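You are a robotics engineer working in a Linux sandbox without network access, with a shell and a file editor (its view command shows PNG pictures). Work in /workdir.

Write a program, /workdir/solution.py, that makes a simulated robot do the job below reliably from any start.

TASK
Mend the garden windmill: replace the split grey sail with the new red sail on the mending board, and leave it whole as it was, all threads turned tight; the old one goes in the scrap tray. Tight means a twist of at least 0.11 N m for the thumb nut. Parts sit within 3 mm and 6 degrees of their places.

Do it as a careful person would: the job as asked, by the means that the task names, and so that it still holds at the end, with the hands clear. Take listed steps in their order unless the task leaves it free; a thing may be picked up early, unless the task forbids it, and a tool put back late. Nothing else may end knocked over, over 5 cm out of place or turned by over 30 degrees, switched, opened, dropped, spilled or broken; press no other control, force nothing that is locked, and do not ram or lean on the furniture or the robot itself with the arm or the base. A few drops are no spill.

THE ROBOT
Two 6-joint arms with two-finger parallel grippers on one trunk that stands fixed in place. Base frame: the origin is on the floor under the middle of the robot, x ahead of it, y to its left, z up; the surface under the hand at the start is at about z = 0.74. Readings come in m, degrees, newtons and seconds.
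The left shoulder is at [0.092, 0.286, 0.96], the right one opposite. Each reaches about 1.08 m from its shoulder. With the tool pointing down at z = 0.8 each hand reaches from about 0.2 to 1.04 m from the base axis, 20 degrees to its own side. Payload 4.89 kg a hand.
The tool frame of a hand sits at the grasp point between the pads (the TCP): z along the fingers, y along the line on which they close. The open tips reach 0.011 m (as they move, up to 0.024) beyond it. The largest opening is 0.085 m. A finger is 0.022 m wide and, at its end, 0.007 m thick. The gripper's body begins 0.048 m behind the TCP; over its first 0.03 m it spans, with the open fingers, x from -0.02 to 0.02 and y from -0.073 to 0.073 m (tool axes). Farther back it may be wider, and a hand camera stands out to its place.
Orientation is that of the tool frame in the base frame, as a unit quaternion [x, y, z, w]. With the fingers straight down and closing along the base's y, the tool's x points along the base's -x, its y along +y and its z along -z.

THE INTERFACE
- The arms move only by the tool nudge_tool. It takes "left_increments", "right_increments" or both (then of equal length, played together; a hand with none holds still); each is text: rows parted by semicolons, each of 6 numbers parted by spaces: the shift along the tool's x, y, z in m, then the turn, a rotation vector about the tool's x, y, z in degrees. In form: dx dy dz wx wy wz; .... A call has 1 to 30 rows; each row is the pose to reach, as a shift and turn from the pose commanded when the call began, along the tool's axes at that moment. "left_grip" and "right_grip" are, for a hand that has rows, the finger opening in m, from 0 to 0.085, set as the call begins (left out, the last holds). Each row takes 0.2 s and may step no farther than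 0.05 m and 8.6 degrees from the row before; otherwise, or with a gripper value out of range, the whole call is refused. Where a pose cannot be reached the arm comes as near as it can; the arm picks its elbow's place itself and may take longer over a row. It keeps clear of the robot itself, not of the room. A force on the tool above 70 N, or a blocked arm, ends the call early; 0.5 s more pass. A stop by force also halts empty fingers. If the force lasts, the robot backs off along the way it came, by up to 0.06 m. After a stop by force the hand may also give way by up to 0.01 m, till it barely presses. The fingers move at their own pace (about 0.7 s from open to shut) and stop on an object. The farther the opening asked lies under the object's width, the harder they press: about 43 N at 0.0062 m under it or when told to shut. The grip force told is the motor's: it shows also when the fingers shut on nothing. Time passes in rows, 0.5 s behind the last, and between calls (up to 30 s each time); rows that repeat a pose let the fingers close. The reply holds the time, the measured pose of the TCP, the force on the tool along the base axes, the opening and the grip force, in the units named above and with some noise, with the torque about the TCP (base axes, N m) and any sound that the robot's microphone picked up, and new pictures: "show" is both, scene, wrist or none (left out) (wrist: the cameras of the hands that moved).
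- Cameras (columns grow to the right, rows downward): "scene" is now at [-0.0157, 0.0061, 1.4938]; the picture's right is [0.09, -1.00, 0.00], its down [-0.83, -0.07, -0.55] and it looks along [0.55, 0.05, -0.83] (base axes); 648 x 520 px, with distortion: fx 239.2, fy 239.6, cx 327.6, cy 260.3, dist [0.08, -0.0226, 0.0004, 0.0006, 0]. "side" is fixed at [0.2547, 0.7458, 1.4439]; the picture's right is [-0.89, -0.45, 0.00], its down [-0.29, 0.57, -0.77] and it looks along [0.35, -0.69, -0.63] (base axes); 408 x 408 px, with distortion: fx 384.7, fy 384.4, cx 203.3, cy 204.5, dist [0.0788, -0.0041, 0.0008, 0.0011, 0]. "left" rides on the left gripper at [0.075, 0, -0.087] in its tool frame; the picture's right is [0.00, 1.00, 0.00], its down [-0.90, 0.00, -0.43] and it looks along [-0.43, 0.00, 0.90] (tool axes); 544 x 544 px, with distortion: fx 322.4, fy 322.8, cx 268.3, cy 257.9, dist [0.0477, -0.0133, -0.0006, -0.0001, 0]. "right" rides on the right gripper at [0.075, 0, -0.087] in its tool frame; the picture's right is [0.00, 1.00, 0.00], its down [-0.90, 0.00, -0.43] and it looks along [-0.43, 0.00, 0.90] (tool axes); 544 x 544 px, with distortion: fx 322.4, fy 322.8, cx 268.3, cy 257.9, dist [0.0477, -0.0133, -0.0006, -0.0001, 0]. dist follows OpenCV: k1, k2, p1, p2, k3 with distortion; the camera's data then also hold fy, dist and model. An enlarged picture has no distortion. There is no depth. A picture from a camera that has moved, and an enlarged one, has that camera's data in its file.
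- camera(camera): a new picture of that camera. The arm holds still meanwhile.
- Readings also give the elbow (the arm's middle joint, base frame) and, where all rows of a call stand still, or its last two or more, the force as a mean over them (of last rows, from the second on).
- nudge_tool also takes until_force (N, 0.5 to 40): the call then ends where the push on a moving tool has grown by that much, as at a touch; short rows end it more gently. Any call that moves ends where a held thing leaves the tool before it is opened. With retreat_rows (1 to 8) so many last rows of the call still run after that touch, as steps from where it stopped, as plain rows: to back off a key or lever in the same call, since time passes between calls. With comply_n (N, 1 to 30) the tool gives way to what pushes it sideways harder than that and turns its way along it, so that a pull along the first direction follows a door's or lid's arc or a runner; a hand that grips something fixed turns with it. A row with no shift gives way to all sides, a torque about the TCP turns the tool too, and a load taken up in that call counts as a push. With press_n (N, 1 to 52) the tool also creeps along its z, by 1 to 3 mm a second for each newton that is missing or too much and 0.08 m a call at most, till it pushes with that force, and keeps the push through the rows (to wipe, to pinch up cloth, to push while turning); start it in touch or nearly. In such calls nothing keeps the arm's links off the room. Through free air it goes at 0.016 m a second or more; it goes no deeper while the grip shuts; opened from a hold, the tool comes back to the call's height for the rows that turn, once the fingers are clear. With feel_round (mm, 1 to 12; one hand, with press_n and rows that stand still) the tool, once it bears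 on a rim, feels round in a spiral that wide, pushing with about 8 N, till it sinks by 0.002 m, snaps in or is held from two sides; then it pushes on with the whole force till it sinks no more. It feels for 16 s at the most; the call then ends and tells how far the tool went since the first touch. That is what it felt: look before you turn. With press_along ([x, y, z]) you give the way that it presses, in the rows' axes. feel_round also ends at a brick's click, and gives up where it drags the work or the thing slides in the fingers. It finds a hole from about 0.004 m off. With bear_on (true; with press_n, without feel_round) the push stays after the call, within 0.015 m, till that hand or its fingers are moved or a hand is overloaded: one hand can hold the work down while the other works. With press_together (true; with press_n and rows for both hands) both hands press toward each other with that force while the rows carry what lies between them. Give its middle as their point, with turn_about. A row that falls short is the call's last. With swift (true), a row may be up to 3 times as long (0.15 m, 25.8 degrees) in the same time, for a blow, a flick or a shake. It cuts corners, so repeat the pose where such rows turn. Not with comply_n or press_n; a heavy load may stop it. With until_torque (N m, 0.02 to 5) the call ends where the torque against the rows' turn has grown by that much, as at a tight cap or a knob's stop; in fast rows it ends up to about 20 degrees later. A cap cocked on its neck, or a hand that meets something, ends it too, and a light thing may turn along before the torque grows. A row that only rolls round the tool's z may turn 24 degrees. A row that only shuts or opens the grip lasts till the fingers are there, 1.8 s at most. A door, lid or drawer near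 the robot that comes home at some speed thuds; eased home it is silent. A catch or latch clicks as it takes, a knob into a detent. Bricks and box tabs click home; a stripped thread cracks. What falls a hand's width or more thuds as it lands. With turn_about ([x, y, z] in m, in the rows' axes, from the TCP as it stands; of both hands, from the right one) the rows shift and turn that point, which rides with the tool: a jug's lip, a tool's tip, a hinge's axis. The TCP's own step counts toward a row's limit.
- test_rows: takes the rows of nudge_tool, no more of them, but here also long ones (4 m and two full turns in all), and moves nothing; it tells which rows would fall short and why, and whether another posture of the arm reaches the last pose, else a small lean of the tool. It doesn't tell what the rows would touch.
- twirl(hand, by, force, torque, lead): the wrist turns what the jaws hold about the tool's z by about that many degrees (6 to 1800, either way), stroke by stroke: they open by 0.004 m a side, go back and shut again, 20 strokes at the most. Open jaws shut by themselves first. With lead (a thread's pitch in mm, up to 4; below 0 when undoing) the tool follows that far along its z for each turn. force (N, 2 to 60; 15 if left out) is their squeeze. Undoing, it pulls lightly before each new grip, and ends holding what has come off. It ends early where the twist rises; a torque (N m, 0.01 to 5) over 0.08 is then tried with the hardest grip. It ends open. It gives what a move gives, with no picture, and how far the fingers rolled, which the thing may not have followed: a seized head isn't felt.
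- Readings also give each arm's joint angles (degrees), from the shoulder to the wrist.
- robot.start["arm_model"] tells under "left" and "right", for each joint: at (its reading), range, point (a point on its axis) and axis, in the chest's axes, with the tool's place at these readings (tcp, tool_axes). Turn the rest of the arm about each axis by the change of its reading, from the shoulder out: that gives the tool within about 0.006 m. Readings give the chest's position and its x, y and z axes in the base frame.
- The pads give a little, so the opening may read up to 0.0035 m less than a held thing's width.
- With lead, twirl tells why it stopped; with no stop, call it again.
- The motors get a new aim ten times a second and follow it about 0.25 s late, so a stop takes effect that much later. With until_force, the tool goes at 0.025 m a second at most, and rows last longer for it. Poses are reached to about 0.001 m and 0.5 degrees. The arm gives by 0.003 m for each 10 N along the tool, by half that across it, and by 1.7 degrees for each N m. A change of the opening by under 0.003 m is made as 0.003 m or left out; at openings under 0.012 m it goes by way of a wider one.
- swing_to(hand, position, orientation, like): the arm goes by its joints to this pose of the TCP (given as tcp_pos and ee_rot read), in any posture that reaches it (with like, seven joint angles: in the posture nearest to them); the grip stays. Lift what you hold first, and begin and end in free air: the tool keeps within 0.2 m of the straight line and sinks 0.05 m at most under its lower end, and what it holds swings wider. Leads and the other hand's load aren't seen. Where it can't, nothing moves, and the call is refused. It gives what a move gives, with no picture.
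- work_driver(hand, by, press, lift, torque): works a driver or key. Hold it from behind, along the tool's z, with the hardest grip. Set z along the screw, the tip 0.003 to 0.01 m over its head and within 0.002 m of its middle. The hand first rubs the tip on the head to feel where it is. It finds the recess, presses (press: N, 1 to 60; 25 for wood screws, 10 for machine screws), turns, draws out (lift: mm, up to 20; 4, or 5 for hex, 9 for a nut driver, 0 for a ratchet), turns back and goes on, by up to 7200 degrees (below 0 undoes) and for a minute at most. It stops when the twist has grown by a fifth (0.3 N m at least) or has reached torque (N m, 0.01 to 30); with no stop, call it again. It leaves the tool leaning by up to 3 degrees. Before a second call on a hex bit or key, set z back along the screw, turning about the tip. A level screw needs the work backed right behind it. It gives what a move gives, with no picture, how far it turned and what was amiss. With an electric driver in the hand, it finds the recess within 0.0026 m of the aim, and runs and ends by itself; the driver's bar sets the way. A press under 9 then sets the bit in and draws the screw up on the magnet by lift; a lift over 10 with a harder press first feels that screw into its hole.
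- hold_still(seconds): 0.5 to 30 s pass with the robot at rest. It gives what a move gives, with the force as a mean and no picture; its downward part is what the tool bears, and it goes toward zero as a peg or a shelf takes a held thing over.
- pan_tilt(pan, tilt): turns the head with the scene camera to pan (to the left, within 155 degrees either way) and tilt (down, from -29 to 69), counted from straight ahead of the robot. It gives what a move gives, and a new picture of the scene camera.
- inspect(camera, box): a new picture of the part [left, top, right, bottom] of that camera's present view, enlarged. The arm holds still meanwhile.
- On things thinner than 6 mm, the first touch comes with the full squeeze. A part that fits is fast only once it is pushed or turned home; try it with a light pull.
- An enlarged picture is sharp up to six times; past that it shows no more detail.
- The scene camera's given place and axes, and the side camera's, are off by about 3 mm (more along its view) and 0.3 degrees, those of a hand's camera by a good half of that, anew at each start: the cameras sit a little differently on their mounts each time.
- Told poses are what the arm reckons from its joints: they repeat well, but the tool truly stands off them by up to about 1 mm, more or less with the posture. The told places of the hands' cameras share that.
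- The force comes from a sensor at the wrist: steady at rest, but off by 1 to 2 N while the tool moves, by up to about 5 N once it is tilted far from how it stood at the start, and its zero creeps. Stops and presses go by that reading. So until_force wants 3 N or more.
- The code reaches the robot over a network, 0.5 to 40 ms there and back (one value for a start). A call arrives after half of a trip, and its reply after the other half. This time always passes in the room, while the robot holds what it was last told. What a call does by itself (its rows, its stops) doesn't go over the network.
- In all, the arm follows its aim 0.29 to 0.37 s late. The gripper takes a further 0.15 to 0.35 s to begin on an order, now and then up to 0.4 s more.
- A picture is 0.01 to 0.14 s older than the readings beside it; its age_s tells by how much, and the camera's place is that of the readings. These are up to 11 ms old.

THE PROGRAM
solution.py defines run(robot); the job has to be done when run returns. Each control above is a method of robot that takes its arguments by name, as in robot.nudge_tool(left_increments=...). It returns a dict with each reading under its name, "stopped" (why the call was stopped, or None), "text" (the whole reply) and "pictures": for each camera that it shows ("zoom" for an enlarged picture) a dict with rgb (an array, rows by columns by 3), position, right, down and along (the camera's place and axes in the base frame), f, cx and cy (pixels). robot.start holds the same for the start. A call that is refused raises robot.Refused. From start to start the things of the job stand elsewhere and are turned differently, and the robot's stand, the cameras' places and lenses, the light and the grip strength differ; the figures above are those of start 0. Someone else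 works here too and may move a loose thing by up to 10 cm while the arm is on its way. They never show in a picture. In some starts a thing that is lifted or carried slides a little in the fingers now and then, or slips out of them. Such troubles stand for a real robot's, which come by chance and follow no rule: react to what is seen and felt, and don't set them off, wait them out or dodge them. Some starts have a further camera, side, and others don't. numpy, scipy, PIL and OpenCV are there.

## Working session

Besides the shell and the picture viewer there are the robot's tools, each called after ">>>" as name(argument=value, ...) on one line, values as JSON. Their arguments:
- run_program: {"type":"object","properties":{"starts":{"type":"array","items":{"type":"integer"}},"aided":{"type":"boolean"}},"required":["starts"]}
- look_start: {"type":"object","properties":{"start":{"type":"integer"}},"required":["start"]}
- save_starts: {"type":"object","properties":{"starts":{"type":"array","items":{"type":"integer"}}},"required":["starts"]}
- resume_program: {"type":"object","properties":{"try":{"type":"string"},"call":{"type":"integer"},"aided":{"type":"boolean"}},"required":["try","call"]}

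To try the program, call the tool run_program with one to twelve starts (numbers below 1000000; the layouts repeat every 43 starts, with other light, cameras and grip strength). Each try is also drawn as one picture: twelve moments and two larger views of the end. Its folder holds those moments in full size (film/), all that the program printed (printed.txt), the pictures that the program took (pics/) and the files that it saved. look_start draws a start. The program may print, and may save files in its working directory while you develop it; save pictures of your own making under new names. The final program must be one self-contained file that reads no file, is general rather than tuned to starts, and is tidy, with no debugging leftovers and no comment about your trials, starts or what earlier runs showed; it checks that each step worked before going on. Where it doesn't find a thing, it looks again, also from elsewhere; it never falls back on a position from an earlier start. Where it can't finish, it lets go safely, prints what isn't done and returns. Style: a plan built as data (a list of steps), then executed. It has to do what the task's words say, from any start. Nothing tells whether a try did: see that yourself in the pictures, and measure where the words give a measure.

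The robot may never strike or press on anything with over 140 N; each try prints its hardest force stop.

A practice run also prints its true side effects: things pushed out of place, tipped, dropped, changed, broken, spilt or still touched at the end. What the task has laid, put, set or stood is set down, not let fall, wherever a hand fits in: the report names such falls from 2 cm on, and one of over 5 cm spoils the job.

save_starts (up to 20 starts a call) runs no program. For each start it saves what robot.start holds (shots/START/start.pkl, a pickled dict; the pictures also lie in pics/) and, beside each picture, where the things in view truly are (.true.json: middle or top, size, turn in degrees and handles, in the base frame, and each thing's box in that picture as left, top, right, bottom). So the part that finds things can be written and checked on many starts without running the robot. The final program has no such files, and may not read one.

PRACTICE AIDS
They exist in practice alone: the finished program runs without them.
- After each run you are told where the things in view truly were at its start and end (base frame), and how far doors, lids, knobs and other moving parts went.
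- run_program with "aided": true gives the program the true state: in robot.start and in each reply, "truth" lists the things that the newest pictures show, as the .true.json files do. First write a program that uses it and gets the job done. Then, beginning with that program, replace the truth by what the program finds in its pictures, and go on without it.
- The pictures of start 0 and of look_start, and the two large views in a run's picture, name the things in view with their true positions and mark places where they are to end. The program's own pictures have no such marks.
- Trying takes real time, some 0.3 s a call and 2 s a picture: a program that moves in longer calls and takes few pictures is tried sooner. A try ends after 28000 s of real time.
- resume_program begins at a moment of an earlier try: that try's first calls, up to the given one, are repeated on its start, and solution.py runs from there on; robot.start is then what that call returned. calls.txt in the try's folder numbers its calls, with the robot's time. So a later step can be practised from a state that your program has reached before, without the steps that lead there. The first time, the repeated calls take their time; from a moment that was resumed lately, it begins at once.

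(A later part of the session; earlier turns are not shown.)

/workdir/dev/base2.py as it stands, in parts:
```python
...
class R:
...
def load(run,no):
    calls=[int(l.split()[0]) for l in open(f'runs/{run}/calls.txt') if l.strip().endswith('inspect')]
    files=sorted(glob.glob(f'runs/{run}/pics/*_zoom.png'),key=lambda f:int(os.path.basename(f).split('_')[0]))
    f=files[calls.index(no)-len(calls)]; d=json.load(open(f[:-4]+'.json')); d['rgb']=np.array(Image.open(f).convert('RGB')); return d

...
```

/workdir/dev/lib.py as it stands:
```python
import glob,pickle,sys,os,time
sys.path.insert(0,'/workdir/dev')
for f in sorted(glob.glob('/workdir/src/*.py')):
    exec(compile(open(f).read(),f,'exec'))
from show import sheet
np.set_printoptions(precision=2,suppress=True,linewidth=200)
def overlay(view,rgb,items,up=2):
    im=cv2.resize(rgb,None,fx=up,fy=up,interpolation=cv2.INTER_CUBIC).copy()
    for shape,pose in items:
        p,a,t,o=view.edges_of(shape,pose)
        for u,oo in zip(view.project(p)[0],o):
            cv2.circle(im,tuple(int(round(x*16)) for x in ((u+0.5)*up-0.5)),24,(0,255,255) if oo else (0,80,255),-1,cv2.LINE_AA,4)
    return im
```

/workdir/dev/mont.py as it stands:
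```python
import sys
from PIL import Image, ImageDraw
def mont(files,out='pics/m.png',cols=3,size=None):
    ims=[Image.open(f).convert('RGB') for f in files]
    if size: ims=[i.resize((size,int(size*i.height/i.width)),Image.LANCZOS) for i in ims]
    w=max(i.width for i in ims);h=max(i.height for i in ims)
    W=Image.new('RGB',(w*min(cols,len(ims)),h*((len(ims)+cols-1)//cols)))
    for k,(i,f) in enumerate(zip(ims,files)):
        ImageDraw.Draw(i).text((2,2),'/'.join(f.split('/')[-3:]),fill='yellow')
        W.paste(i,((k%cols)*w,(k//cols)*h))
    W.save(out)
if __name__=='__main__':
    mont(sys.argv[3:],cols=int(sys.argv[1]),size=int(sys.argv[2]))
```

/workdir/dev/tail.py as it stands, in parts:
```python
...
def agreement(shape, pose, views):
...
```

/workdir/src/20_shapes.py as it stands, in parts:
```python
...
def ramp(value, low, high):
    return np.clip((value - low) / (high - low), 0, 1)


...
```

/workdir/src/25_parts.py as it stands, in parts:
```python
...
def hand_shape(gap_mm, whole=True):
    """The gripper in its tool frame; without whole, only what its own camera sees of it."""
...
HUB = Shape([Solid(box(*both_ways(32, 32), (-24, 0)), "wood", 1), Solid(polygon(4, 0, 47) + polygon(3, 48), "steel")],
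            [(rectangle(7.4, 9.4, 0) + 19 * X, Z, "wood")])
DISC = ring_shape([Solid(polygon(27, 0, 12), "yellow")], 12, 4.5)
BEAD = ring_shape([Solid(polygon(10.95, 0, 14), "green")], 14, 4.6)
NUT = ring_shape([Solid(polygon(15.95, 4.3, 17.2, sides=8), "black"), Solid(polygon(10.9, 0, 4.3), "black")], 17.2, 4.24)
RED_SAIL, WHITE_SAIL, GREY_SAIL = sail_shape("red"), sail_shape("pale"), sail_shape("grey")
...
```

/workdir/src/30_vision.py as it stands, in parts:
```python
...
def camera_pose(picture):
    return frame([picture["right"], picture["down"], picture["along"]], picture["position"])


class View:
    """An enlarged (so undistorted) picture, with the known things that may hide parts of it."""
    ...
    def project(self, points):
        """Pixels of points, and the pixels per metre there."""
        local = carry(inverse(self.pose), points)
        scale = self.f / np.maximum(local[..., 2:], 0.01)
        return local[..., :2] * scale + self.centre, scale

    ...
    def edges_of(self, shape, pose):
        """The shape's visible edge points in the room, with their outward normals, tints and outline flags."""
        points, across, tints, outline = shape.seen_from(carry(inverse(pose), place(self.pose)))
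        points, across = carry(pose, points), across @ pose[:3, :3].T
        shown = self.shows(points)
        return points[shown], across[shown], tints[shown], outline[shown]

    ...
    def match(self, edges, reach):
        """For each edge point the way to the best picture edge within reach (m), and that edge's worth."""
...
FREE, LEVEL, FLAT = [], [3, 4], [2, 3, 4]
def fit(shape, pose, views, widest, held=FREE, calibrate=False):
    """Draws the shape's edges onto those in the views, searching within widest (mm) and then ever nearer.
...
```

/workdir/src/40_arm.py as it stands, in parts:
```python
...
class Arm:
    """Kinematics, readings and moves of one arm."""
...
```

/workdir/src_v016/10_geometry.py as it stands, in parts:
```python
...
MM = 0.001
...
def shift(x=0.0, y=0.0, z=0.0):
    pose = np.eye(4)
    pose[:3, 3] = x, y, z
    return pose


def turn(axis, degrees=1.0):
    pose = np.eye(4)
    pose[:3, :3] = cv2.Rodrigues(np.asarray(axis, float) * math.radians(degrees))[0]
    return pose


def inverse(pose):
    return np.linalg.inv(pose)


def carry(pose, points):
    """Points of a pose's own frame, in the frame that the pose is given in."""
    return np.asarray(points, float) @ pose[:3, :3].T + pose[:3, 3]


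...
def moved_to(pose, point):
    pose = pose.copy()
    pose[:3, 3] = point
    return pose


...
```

View /workdir/pics/m.png

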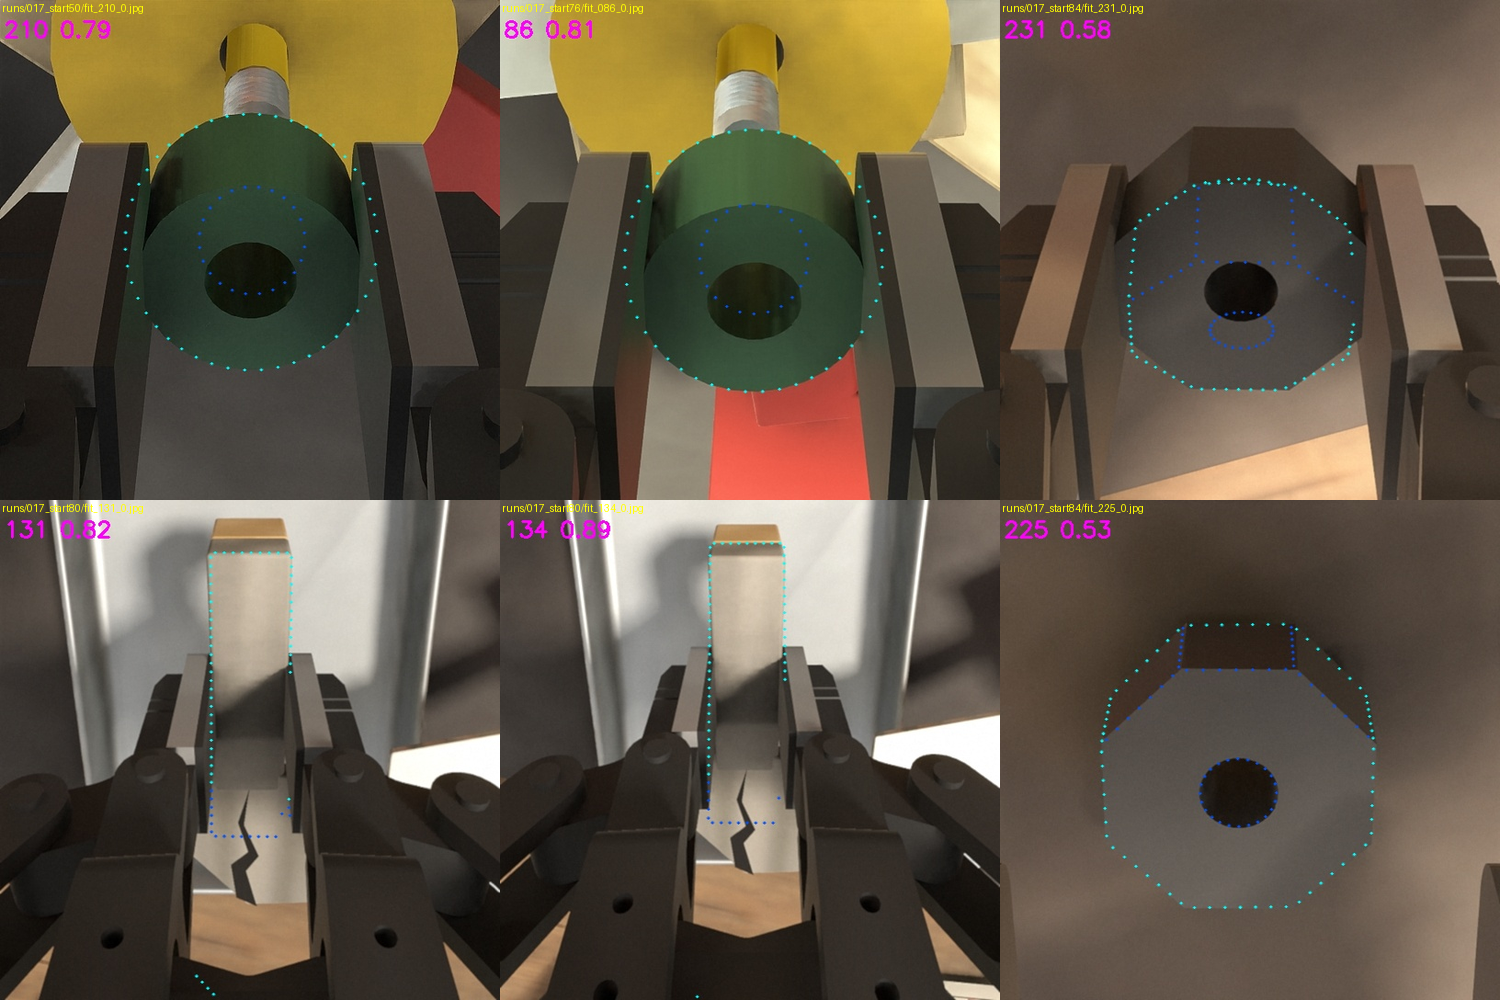

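```bash
cd /workdir && cat > dev/replay.py <<'E'
exec(open('dev/base2.py').read())
import re
SH={'thumb nut':NUT,'green bead':BEAD,'yellow disc':DISC,'split grey sail':GREY_SAIL,'new red sail':RED_SAIL}
def samples(run):
    L=open(f'runs/{run}/log.txt').read().split('\n'); cams=pickle.load(open(f'runs/{run}/states.pkl','rb'))[-1]['cams']
    st=pickle.load(open('shots/0/start.pkl','rb')); mount=Arm(R(0),'left').mount
    gap={'l':85,'r':85}; side='l'; no=None; hub=None; last={}
    for l in L:
        m=re.match(r'\s+#\d+ t\d+ \S+ (.) .* g ([\d.]+) j6',l)
        if m: side=m[1]; gap[side]=float(m[2])
        m=re.match(r'\s+agree ([\d.]+) \[(\d+)\]',l)
        if m: no=int(m[2])
        m=re.match(r'\s+SET (.*) <- (\S+) \[([^\]]*)\] \[([^\]]*)\] err (\[[^\]]*\])?',l)
        if m:
            P=np.eye(4); P[:3,:3]=Rotation.from_euler('ZYX',np.array(m[4].split(),float),degrees=True).as_matrix(); mid=np.array(m[3].split(),float)*MM
            if m[1]=='windmill': hub=moved_to(P,mid+0.012*Z)
            if m[1] in SH:
                sh=SH[m[1]]; P[:3,3]=mid-P[:3,:3]@sh.middle
                if m[2] in('recheck','see_held','measure','reach_nut') and m[5]:
                    yield dict(run=run,no=no,name=m[1],fn=m[2],shape=sh,pose=P,err=np.array(m[5][1:-1].split(),float),gap=gap[side],cam=cams[1+(side=='r')],hub=hub,mount=mount)
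def view_of(s):
    pic=load(s['run'],s['no']); eye=camera_pose(pic); tool=shift(*s['cam'][1])@eye@inverse(s['mount'])
    v=View(pic,shift(*s['cam'][1])@eye@shift(*s['cam'][0]),[(hand_shape(round(s['gap']),False),tool),(HUB,s['hub'])]); v.rgb=pic['rgb']; v.tool=tool; return v
E
cat > dev/t_ag.py <<'E'
exec(open('dev/replay.py').read())
from collections import defaultdict
rng=np.random.default_rng(0); res=defaultdict(list); neg=defaultdict(list)
for run in sorted(os.path.basename(d) for d in glob.glob('runs/017_*'))[int(sys.argv[1])::2]:
    for s in samples(run):
        if np.linalg.norm(s['err'])>3.5 or s['name'] not in sys.argv[2]: continue
        v=view_of(s); P=fit(s['shape'],s['pose'],[v],1); a=agreement(s['shape'],P,[v]); res[s['name'],s['fn']].append((a,run[9:],s['no']))
        for k in range(2):
            d=rng.uniform(0,360); Q=fit(s['shape'],shift(*(0.016*carry(turn(Z,d),X)))@P,[v],5,FLAT)
            if np.linalg.norm(carry(Q,s['shape'].middle)-carry(P,s['shape'].middle))>5*MM: neg[s['name'],s['fn']].append(agreement(s['shape'],Q,[v]))
for k,r in sorted(res.items()): r.sort(); print(k,len(r),'min',['%.2f %s#%d'%x for x in r[:2]],'med %.2f'%r[len(r)//2][0],'NEG max',np.round(sorted(neg[k])[-3:],2))
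E
ALL="thumb nut,green bead,yellow disc,split grey sail,new red sail"; time (python3 dev/t_ag.py 0 "$ALL" > /tmp/a.txt 2>&1 &  python3 dev/t_ag.py 1 "$ALL" > /tmp/b.txt 2>&1; wait); sort /tmp/a.txt /tmp/b.txt
```

```text
('green bead', 'measure') 4 min ['0.78 69#200', '0.83 47#199'] med 0.83 NEG max [0.09 0.12 0.14]
('green bead', 'measure') 5 min ['0.64 64#219', '0.71 84#223'] med 0.84 NEG max [0.08 0.16 0.21]
('green bead', 'recheck') 10 min ['0.91 69#184', '0.91 69#93'] med 0.97 NEG max [0.11 0.11 0.15]
('green bead', 'recheck') 12 min ['0.77 84#207', '0.79 84#93'] med 0.93 NEG max [0.12 0.12 0.14]
('green bead', 'see_held') 22 min ['0.72 84#88', '0.73 49#88'] med 0.83 NEG max [0.19 0.2  0.25]
('green bead', 'see_held') 34 min ['0.71 50#90', '0.76 81#86'] med 0.92 NEG max [0.25 0.27 0.33]
('new red sail', 'measure') 10 min ['0.71 76#285', '0.74 84#326'] med 0.98 NEG max [0.13 0.17 0.27]
('new red sail', 'measure') 9 min ['0.73 79#292', '0.75 81#275'] med 0.98 NEG max [0.14 0.14 0.15]
('new red sail', 'recheck') 5 min ['0.86 47#145', '0.98 79#145'] med 0.99 NEG max [0.13 0.18 0.48]
('new red sail', 'recheck') 7 min ['0.54 84#158', '0.60 84#169'] med 0.89 NEG max [0.14 0.17 0.44]
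('new red sail', 'see_held') 12 min ['0.61 80#189', '0.82 84#175'] med 0.90 NEG max [0.22 0.27 0.66]
('new red sail', 'see_held') 12 min ['0.88 81#155', '0.89 47#151'] med 0.92 NEG max [0.16 0.23 0.43]
('split grey sail', 'measure') 10 min ['0.72 64#302', '0.87 49#137'] med 0.95 NEG max [0.3  0.36 0.47]
('split grey sail', 'measure') 7 min ['0.87 50#144', '0.89 79#137'] med 0.97 NEG max [0.37 0.41 0.44]
('split grey sail', 'recheck') 1 min ['0.97 80#149'] med 0.97 NEG max [0.17 0.18]
('split grey sail', 'see_held') 10 min ['0.83 81#134', '0.84 79#126'] med 0.94 NEG max [0.4  0.41 0.42]
('split grey sail', 'see_held') 11 min ['0.86 84#129', '0.88 64#145'] med 0.94 NEG max [0.38 0.41 0.45]
('thumb nut', 'measure') 4 min ['0.58 47#274', '0.60 69#274'] med 0.63 NEG max [0.1  0.14 0.21]
('thumb nut', 'measure') 5 min ['0.59 49#295', '0.59 76#287'] med 0.60 NEG max [0.14 0.28 0.31]
('thumb nut', 'reach_nut') 10 min ['0.57 84#20', '0.61 84#271'] med 0.74 NEG max [0.29 0.33 0.41]
('thumb nut', 'reach_nut') 9 min ['0.55 69#20', '0.63 47#20'] med 0.72 NEG max [0.21 0.23 0.35]
('thumb nut', 'recheck') 11 min ['0.53 84#225', '0.59 84#248'] med 0.80 NEG max [0.27 0.28 0.32]
('thumb nut', 'recheck') 9 min ['0.63 69#202', '0.71 81#205'] med 0.80 NEG max [0.19 0.25 0.25]
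('thumb nut', 'see_held') 18 min ['0.60 69#208', '0.76 69#212'] med 0.94 NEG max [0.41 0.42 0.51]
('thumb nut', 'see_held') 19 min ['0.64 84#254', '0.71 84#69'] med 0.90 NEG max [0.4 0.4 0.4]
('yellow disc', 'measure') 12 min ['0.69 80#316', '0.72 84#327'] med 0.78 NEG max [0.09 0.11 0.15]
('yellow disc', 'measure') 9 min ['0.73 81#276', '0.74 79#293'] med 0.98 NEG max [0.08 0.1  0.13]
('yellow disc', 'recheck') 10 min ['0.98 80#110', '0.98 80#203'] med 1.00 NEG max [0.15 0.17 0.17]
('yellow disc', 'recheck') 11 min ['0.95 79#184', '0.98 50#114'] med 1.00 NEG max [0.06 0.06 0.07]
('yellow disc', 'see_held') 20 min ['0.82 64#122', '0.84 49#105'] med 0.87 NEG max [0.15 0.15 0.15]
('yellow disc', 'see_held') 20 min ['0.82 69#103', '0.84 47#103'] med 0.88 NEG max [0.16 0.17 0.17]
real	0m13.312s
user	0m25.151s
sys	0m0.308s
```

```bash
cd /workdir && f(){ awk -v a="#$2 " -v b="#$3 " 'index($0,a){f=1} f{print} index($0,b){exit}' runs/017_start$1/log.txt | grep -v "recognise\|agree" | sed 's/  */ /g' | cut -c1-190; echo; }; f 79 162 170; f 49 182 190; f 64 83 92;  grep "SET green bead" runs/017_start64/log.txt | sed -n 3,5p | cut -c1-160; f 84 148 163
```

```text
 #162 t330 nudge r r15 p [ 469.1 -479.6 1079.7] f [-0.3 0.5 -0.2] mz 0.0 g 23.9 j6 -27.3 
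 #163 t334 nudge l r15 {'grip': 0.066} p [697.5 221.3 820.7] f [-0.4 -0.8 0.2] mz 0.02 g 66.3 j6 -3.2 
 SET yellow disc <- recheck [697.24 221.41 758.32] [178.1 -0.1 -0.1] err [-0.76 -0.59 0.32] d [-0.07 -0.05 0. ] 
 #165 t335 nudge l r3 p [697.4 221.1 797.2] f [-0.3 0. 0.2] mz 0.01 g 66.3 j6 -3.7 
 #166 t337 nudge l r6 {'until_force': 6} p [697. 221.2 781.5] f [-0.3 -1. 1.6] mz -0.02 g 66.7 j6 -3.6 STOP 6 (left hand): touch 
TROUBLE Trouble('the left fingers met something') 
 #167 t338 hold_ l r1 {'seconds': 0.5} p [696.9 221.1 781.4] f [-0.34 -0.49 1.05] mz 0.0 g 66.3 j6 -3.5 
 #168 t339 nudge l r3 {'grip': 0.0723} p [697. 221.2 781.4] f [-0.4 -0.56 0.88] mz 0.01 g 72.8 j6 -3.5 
 #169 t341 nudge l r6 p [697.3 220.9 810.5] f [-0.4 -0.1 0.2] mz -0.02 g 72.8 j6 -3.5 
 #170 t342 hold_ l r1 {'seconds': 0.5} p [697.3 220.9 810.4] f [-0.22 -0.2 0.17] mz -0.02 g 72.8 j6 -3.5 

 #182 t373 nudge l r11 {'grip': 0.034} p [525. 349.1 824.5] f [ 0.1 -0.1 0.7] mz 0.01 g 33.6 j6 -18.0 
 SET green bead <- recheck [525.42 348.59 758.75] [178.5 -0.1 0.2] err [ 0.42 -0.41 -0.25] d [0.2 0.1 0. ] 
 #184 t375 nudge l r3 p [525.6 348.9 800.3] f [-0.1 -0.4 0.3] mz -0.01 g 33.6 j6 -16.8 
 #185 t376 nudge l r6 {'until_force': 6} p [526.1 348.8 779.4] f [0.7 0. 0.5] mz 0.01 g 33.6 j6 -17.0 
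 #186 t378 nudge l r3 {'grip': 0.0155} p [526. 348.9 778.6] f [0.54 0.1 0.49] mz 0.01 g 15.5 j6 -17.0 
 #187 t380 nudge l r3 {'grip': 0.0155} p [526. 348.9 778.6] f [0.54 0.14 0.51] mz 0.02 g 15.5 j6 -17.0 
TROUBLE Trouble('the left fingers shut to 16 mm instead of 22') 
 #188 t381 hold_ l r1 {'seconds': 0.5} p [526. 348.9 778.6] f [0.52 0.16 0.47] mz 0.02 g 15.5 j6 -17.0 
 #189 t382 nudge l r3 {'grip': 0.06} p [526. 348.9 778.6] f [0.52 0.12 0.46] mz 0.01 g 60.1 j6 -17.0 
 #190 t384 nudge l r6 p [525.8 348.6 808.5] f [ 0.1 -0.3 -0.5] mz -0.02 g 60.1 j6 -17.0 

 #83 t183 nudge l r5 p [560.2 20.8 868.5] f [ 0.09 -0.22 -0.02] mz 0.0 g 21.7 j6 63.9 
 #84 t184 nudge l r5 p [560.1 21. 873.8] f [-0.08 0.08 0.17] mz -0.02 g 21.7 j6 63.8 
 #85 t186 nudge l r7 p [559.7 21.2 904.5] f [-0.1 0.1 -0.5] mz -0.02 g 21.7 j6 63.8 
 SET green bead <- see_held [558.51 20.49 884.55] [-134.3 0.2 0.4] err [-0.49 0.49 0.55] d [-1.11 -0.67 0.29] inhand [ 1.29 0.14 26.95] [ 0.5 -0.6 -171.8]
 #87 t190 nudge l r15 p [475.7 198. 803.7] f [-0.1 0. 0.6] mz 0.01 g 16.0 j6 5.1 STOP 15 (left hand): the held thing left the tool; the commanded pose is now the measured one 
 SET green bead <- lose [474.3 198.59 783.76] [-178.6 0. -0.3] err [-0.7 -0.41 24.76] d [0. 0. 0.] 
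TROUBLE Trouble('the green bead has left the fingers') 
 #88 t191 hold_ l r1 {'seconds': 0.5} p [475.7 197.9 803.9] f [-0.11 -0.04 0.53] mz 0.02 g 16.0 j6 5.1 
 #89 t193 nudge l r3 {'grip': 0.028} p [475.7 198. 803.9] f [-0.11 -0.05 0.54] mz 0.01 g 27.9 j6 5.1 
 #90 t195 nudge l r6 p [475.7 198.2 833.8] f [-0.2 0.1 -0.2] mz 0.0 g 27.9 j6 5.1 
 #91 t196 hold_ l r1 {'seconds': 0.5} p [475.8 198.1 833.7] f [-0.13 0.17 -0.19] mz -0.01 g 27.9 j6 5.1 
STEP set the green bead aside call 91 clock 195.9 real 244
 #92 t199 nudge l r14 p [ 470.6 549.5 1080.2] f [-0.1 -0.7 0.3] mz 0.0 g 27.9 j6 -35.8 

    SET green bead <- lose [474.3  198.59 783.76] [-178.6    0.    -0.3] err [-0.7  -0.41 24.76] d [0. 0. 0.] 
    SET green bead <- confirm [475.04 198.87 758.8 ] [95.4  0.4  1.1] err [ 0.04 -0.13 -0.2 ] d [  0.61   0.17 -24.96] 
    SET green bead <- recheck [475.03 198.98 758.8 ] [94.9  0.4  1.1] err [ 0.03 -0.02 -0.2 ] d [-0.01  0.11  0.  ] 
```

```bash
cd /workdir && cat > dev/t_w.py <<'E'
exec(open('dev/replay.py').read())
ims=[]
for spec in sys.argv[1:]:
    run,no=spec.split('#'); s=[s for s in samples(run) if s['no']==int(no)][-1]; v=view_of(s); P=fit(s['shape'],s['pose'],[v],1)
    e=v.edges_of(s['shape'],P); w=v.match(e,max(0.6*MM,s['shape'].size/150))[1]; q=ramp(w/np.where(e[3],1,0.6),0.15,0.4)
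    im=v.rgb.copy(); t=(v.tints[np.bincount(e[2]).argmax()]*255).astype(np.uint8); im[:136,:136]=cv2.resize(t,(136,136))[...,None]
    for u,x in zip(v.project(e[0])[0],q): cv2.circle(im,tuple(int(c) for c in u),3,(int(255*(1-x)),int(255*x),255*int(x<0.3)),-1)
    cv2.putText(im,'%s %.2f'%(spec[4:],agreement(s['shape'],P,[v])),(140,30),0,0.8,(255,0,255),2); ims.append(cv2.resize(im,(500,500)))
while len(ims)%3: ims.append(ims[0]*0)
Image.fromarray(np.vstack([np.hstack(ims[i:i+3]) for i in range(0,len(ims),3)])).save('pics/m.png')
E
python3 dev/t_w.py 017_start69#20 017_start47#274 017_start84#225 017_start69#208 017_start84#158 017_start80#189; grep -A22 "#147 " runs/017_start84/log.txt | grep -v agree | sed 's/  */ /g' | cut -c1-170 | head -12
```

```text
 #147 t325 nudge r r22 {'grip': 0.061} p [ 524.3 -159.7 822.9] f [-0.5 0. -0.9] mz 0.03 g 60.7 j6 46.0 
 SET new red sail <- recheck [ 487.07 -152.28 761.44] [-29.5 11.9 -30.5] err [ 0.07 -0.28 -0.56] d [ 0.33 -0.47 0. ] 
 #149 t327 nudge r r3 p [ 524.9 -163.9 800. ] f [-0.3 -0.1 -0.5] mz 0.01 g 60.7 j6 45.3 
 #150 t328 nudge r r6 {'until_force': 6} p [ 524.5 -166.6 778.9] f [-0.3 -0.1 -0.8] mz 0.0 g 60.7 j6 45.0 
 #151 t330 nudge r r3 {'grip': 0.0425} p [ 525.9 -165.3 782.6] f [0.18 1.49 5.27] mz 0.04 g 40.5 j6 44.9 
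 #152 t332 nudge r r3 {'grip': 0.0405} p [ 525.9 -165.3 782.6] f [0.57 2.18 8.27] mz 0.04 g 40.5 j6 44.9 
TROUBLE Trouble('the right fingers shut to 40 mm instead of 49') 
 #153 t333 hold_ r r1 {'seconds': 0.5} p [ 525.9 -165.3 782.6] f [0.57 2.16 8.26] mz 0.04 g 40.5 j6 44.9 
 #154 t334 hold_ r r1 {'seconds': 0.5} p [ 525.9 -165.3 782.6] f [0.61 2.14 8.29] mz 0.02 g 40.5 j6 44.9 
 #155 t336 nudge r r3 {'grip': 0.0465} p [ 526. -165.1 782.4] f [-0.19 0.1 -0.38] mz 0.0 g 46.7 j6 44.9 
 #156 t338 nudge r r6 p [ 525.1 -162.7 807.9] f [-0.3 0.2 -1.2] mz -0.01 g 46.7 j6 45.4 
STEP fit the new sail call 156 clock 337.7 real 406
```

View /workdir/pics/m.png

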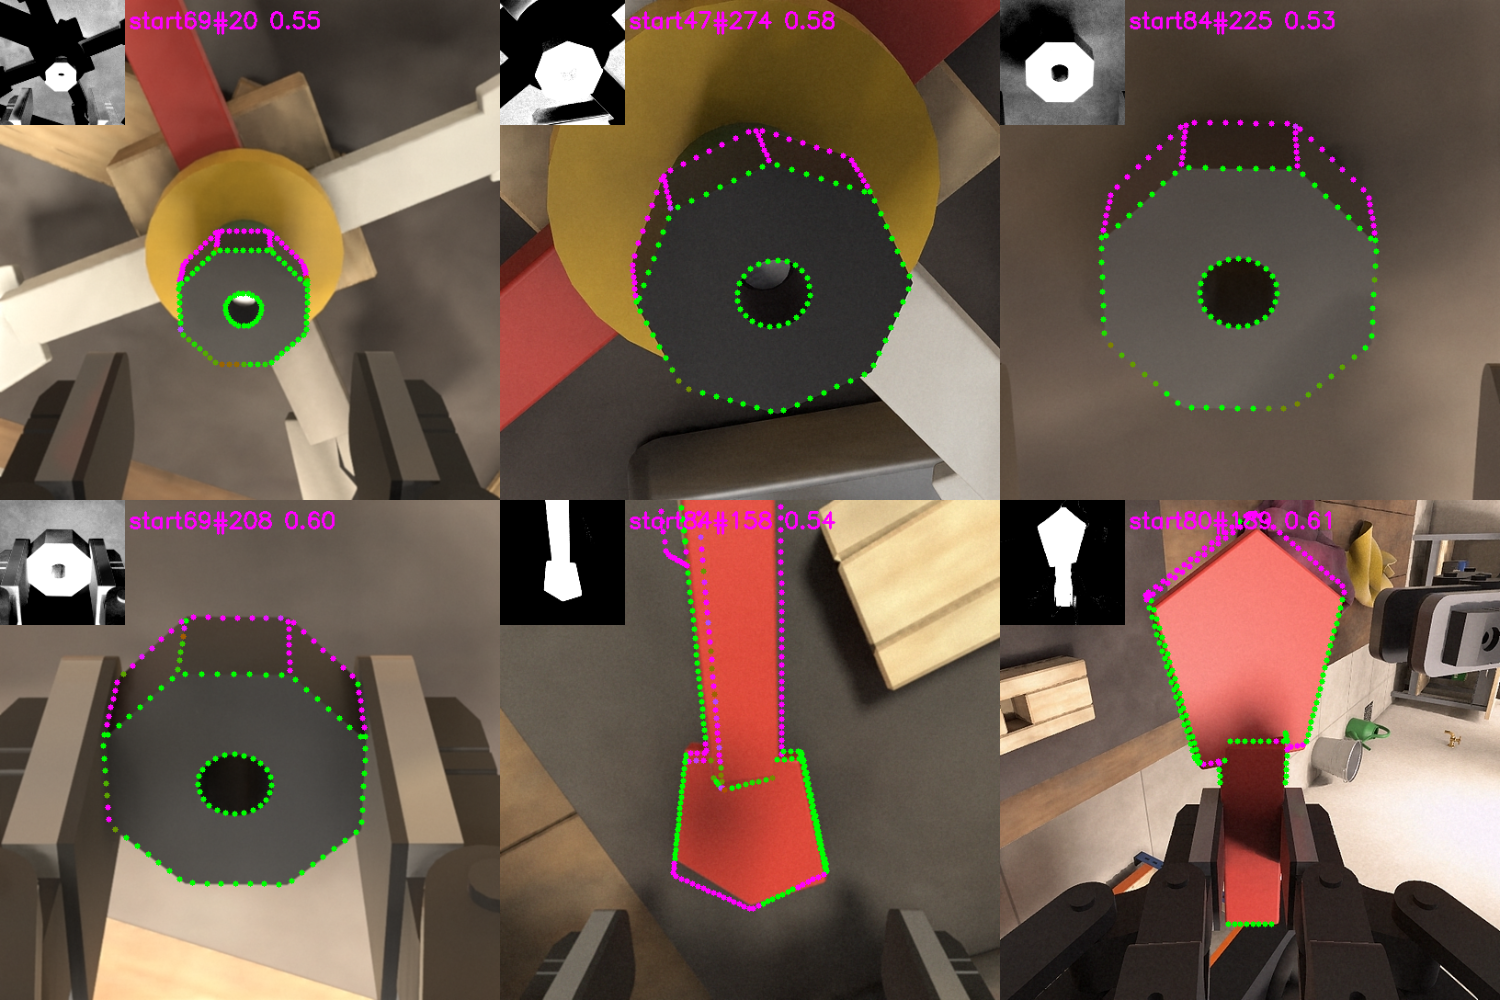

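```bash
cd /workdir && awk 'index($0,"#157 "){f=1} f{print} index($0,"#182 "){exit}' runs/017_start84/log.txt | grep -v "agree\|hold_" | sed 's/  */ /g' | cut -c1-185; python3 dev/mont.py 4 400 runs/017_start84/fit_148_0.jpg runs/017_start84/fit_158_0.jpg runs/017_start84/fit_169_0.jpg runs/017_start84/fit_175_0.jpg
```

```text
 #157 t352 nudge r r9 {'grip': 0.061} p [ 523.8 -161.6 821.4] f [-0.3 -0.2 -0.1] mz 0.01 g 60.7 j6 46.0 
 SET new red sail <- recheck [ 486.56 -156.78 761.44] [-28.5 11.9 -30.5] err [ 0.56 -1.78 0.44] d [-0.95 -5.31 -0. ] 
 #159 t353 nudge r r3 p [ 524.2 -167.6 799.7] f [-0.2 0.1 -0.6] mz 0.01 g 60.7 j6 44.2 
 #160 t355 nudge r r6 {'until_force': 6} p [ 524.6 -170.8 777.7] f [-0.6 0.3 -0.5] mz 0.0 g 60.7 j6 43.9 
 #161 t357 nudge r r3 {'grip': 0.0425} p [ 524.7 -170.7 778.2] f [0. 0.27 0.78] mz -0.01 g 43.2 j6 43.4 
 #162 t358 nudge r r3 {'grip': 0.0432} p [ 524.6 -170.7 778.2] f [0.03 0.07 1.18] mz 0.0 g 43.2 j6 43.4 
TROUBLE Trouble('the right fingers shut to 43 mm instead of 49') 
 #165 t362 nudge r r3 {'grip': 0.0492} p [ 524.5 -170.7 778.2] f [-0.05 -0.15 -0.18] mz 0.0 g 49.3 j6 43.5 
 #166 t364 nudge r r7 p [ 523.7 -166.6 808. ] f [-0.2 -0.2 -1. ] mz -0.03 g 49.3 j6 44.0 
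STEP fit the new sail call 166 clock 364.0 real 438
 #167 t372 nudge r r30 {'grip': 0.024} p [ 515.5 -131.3 917.6] f [0.3 0.2 0.3] mz 0.07 g 24.0 j6 -129.7 
 #168 t374 nudge r r7 {'grip': 0.024} p [ 515.8 -130.9 820.8] f [0.1 0.8 1.2] mz 0.13 g 24.0 j6 -131.3 
 SET new red sail <- recheck [ 482.64 -157.99 761.44] [-29.9 11.9 -30.5] err [-2.36 -1.99 0.44] d [-3.31 -0.11 -0. ] 
 #170 t376 nudge r r3 p [ 498.7 -137.7 803. ] f [0. 0.5 0.5] mz 0.08 g 24.0 j6 -130.6 
 #171 t378 nudge r r6 {'until_force': 6} p [ 484.8 -143.1 786. ] f [-0.2 0.6 0.8] mz 0.11 g 24.0 j6 -130.6 
 #172 t380 nudge r r3 {'grip': 0.0115} p [ 485.1 -143. 786.4] f [0.05 0.74 0.96] mz 0.12 g 18.0 j6 -130.6 
 SET new red sail <- seize [ 482.74 -158.34 761.28] [-29.9 11.7 -30.6] err [-1.26 -0.34 -0.72] d [ 0.09 -0.29 -0.38] inhand [-34.19 0. 37.77] [ -23.5 0. -178.5]
 #173 t382 nudge r r2 p [ 485.1 -143. 786.4] f [-0.01 0.77 0.76] mz 0.11 g 18.0 j6 -130.6 
 #174 t384 nudge r r9 p [ 484.8 -142.9 826.4] f [-0.1 0.5 -0.1] mz 0.09 g 18.0 j6 -130.6 
 SET new red sail <- see_held [ 483.56 -157.68 801.3 ] [-29.6 11.9 -30. ] err [-0.44 0.32 -0.7 ] d [1. 0.27 0.24] inhand [-33.72 -0.44 36.92] [ -23.4 -0.7 -178. ]
 #176 t390 nudge r r24 p [650.7 113.4 927. ] f [0.2 0.5 0.3] mz 0.0 g 18.0 j6 -12.4 
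 SET windmill <- recheck [558.95 121.53 799.28] [-135.8 0. 0. ] err [-0.05 0.53 -0.72] d [-0.41 0.9 -0. ] 
 #178 t392 nudge r r9 p [513.3 80.2 867.7] f [0.1 1.6 0.5] mz -0.04 g 18.0 j6 -7.9 
 SET new red sail <- see_held [505.11 72.43 841.6 ] [-136. -0.3 -0.7] err [ 0.11 0.43 -0.4 ] d [-2.71 0.46 0.52] inhand [-32.26 1.77 36.01] [ -24. 0.2 -178. ]
 #180 t394 nudge r r3 p [516.2 80.2 858.6] f [0.4 0.6 0. ] mz -0.01 g 18.0 j6 -7.9 
 #181 t398 nudge r r21 {'until_force': 4.0} p [516.4 80.2 838. ] f [0.3 1. 1.4] mz -0.01 g 18.0 j6 -7.9 STOP 18 (right hand): touch 
 SET new red sail <- release [508.53 72.21 811.84] [-135.9 -0.2 0.1] err [ 0.53 0.21 -0.16] d [0. 0. 0.] 
 #182 t400 nudge r r3 {'grip': 0.024} p [516.3 80.2 838. ] f [0.16 0.92 0.44] mz -0.03 g 24.0 j6 -7.9 
```

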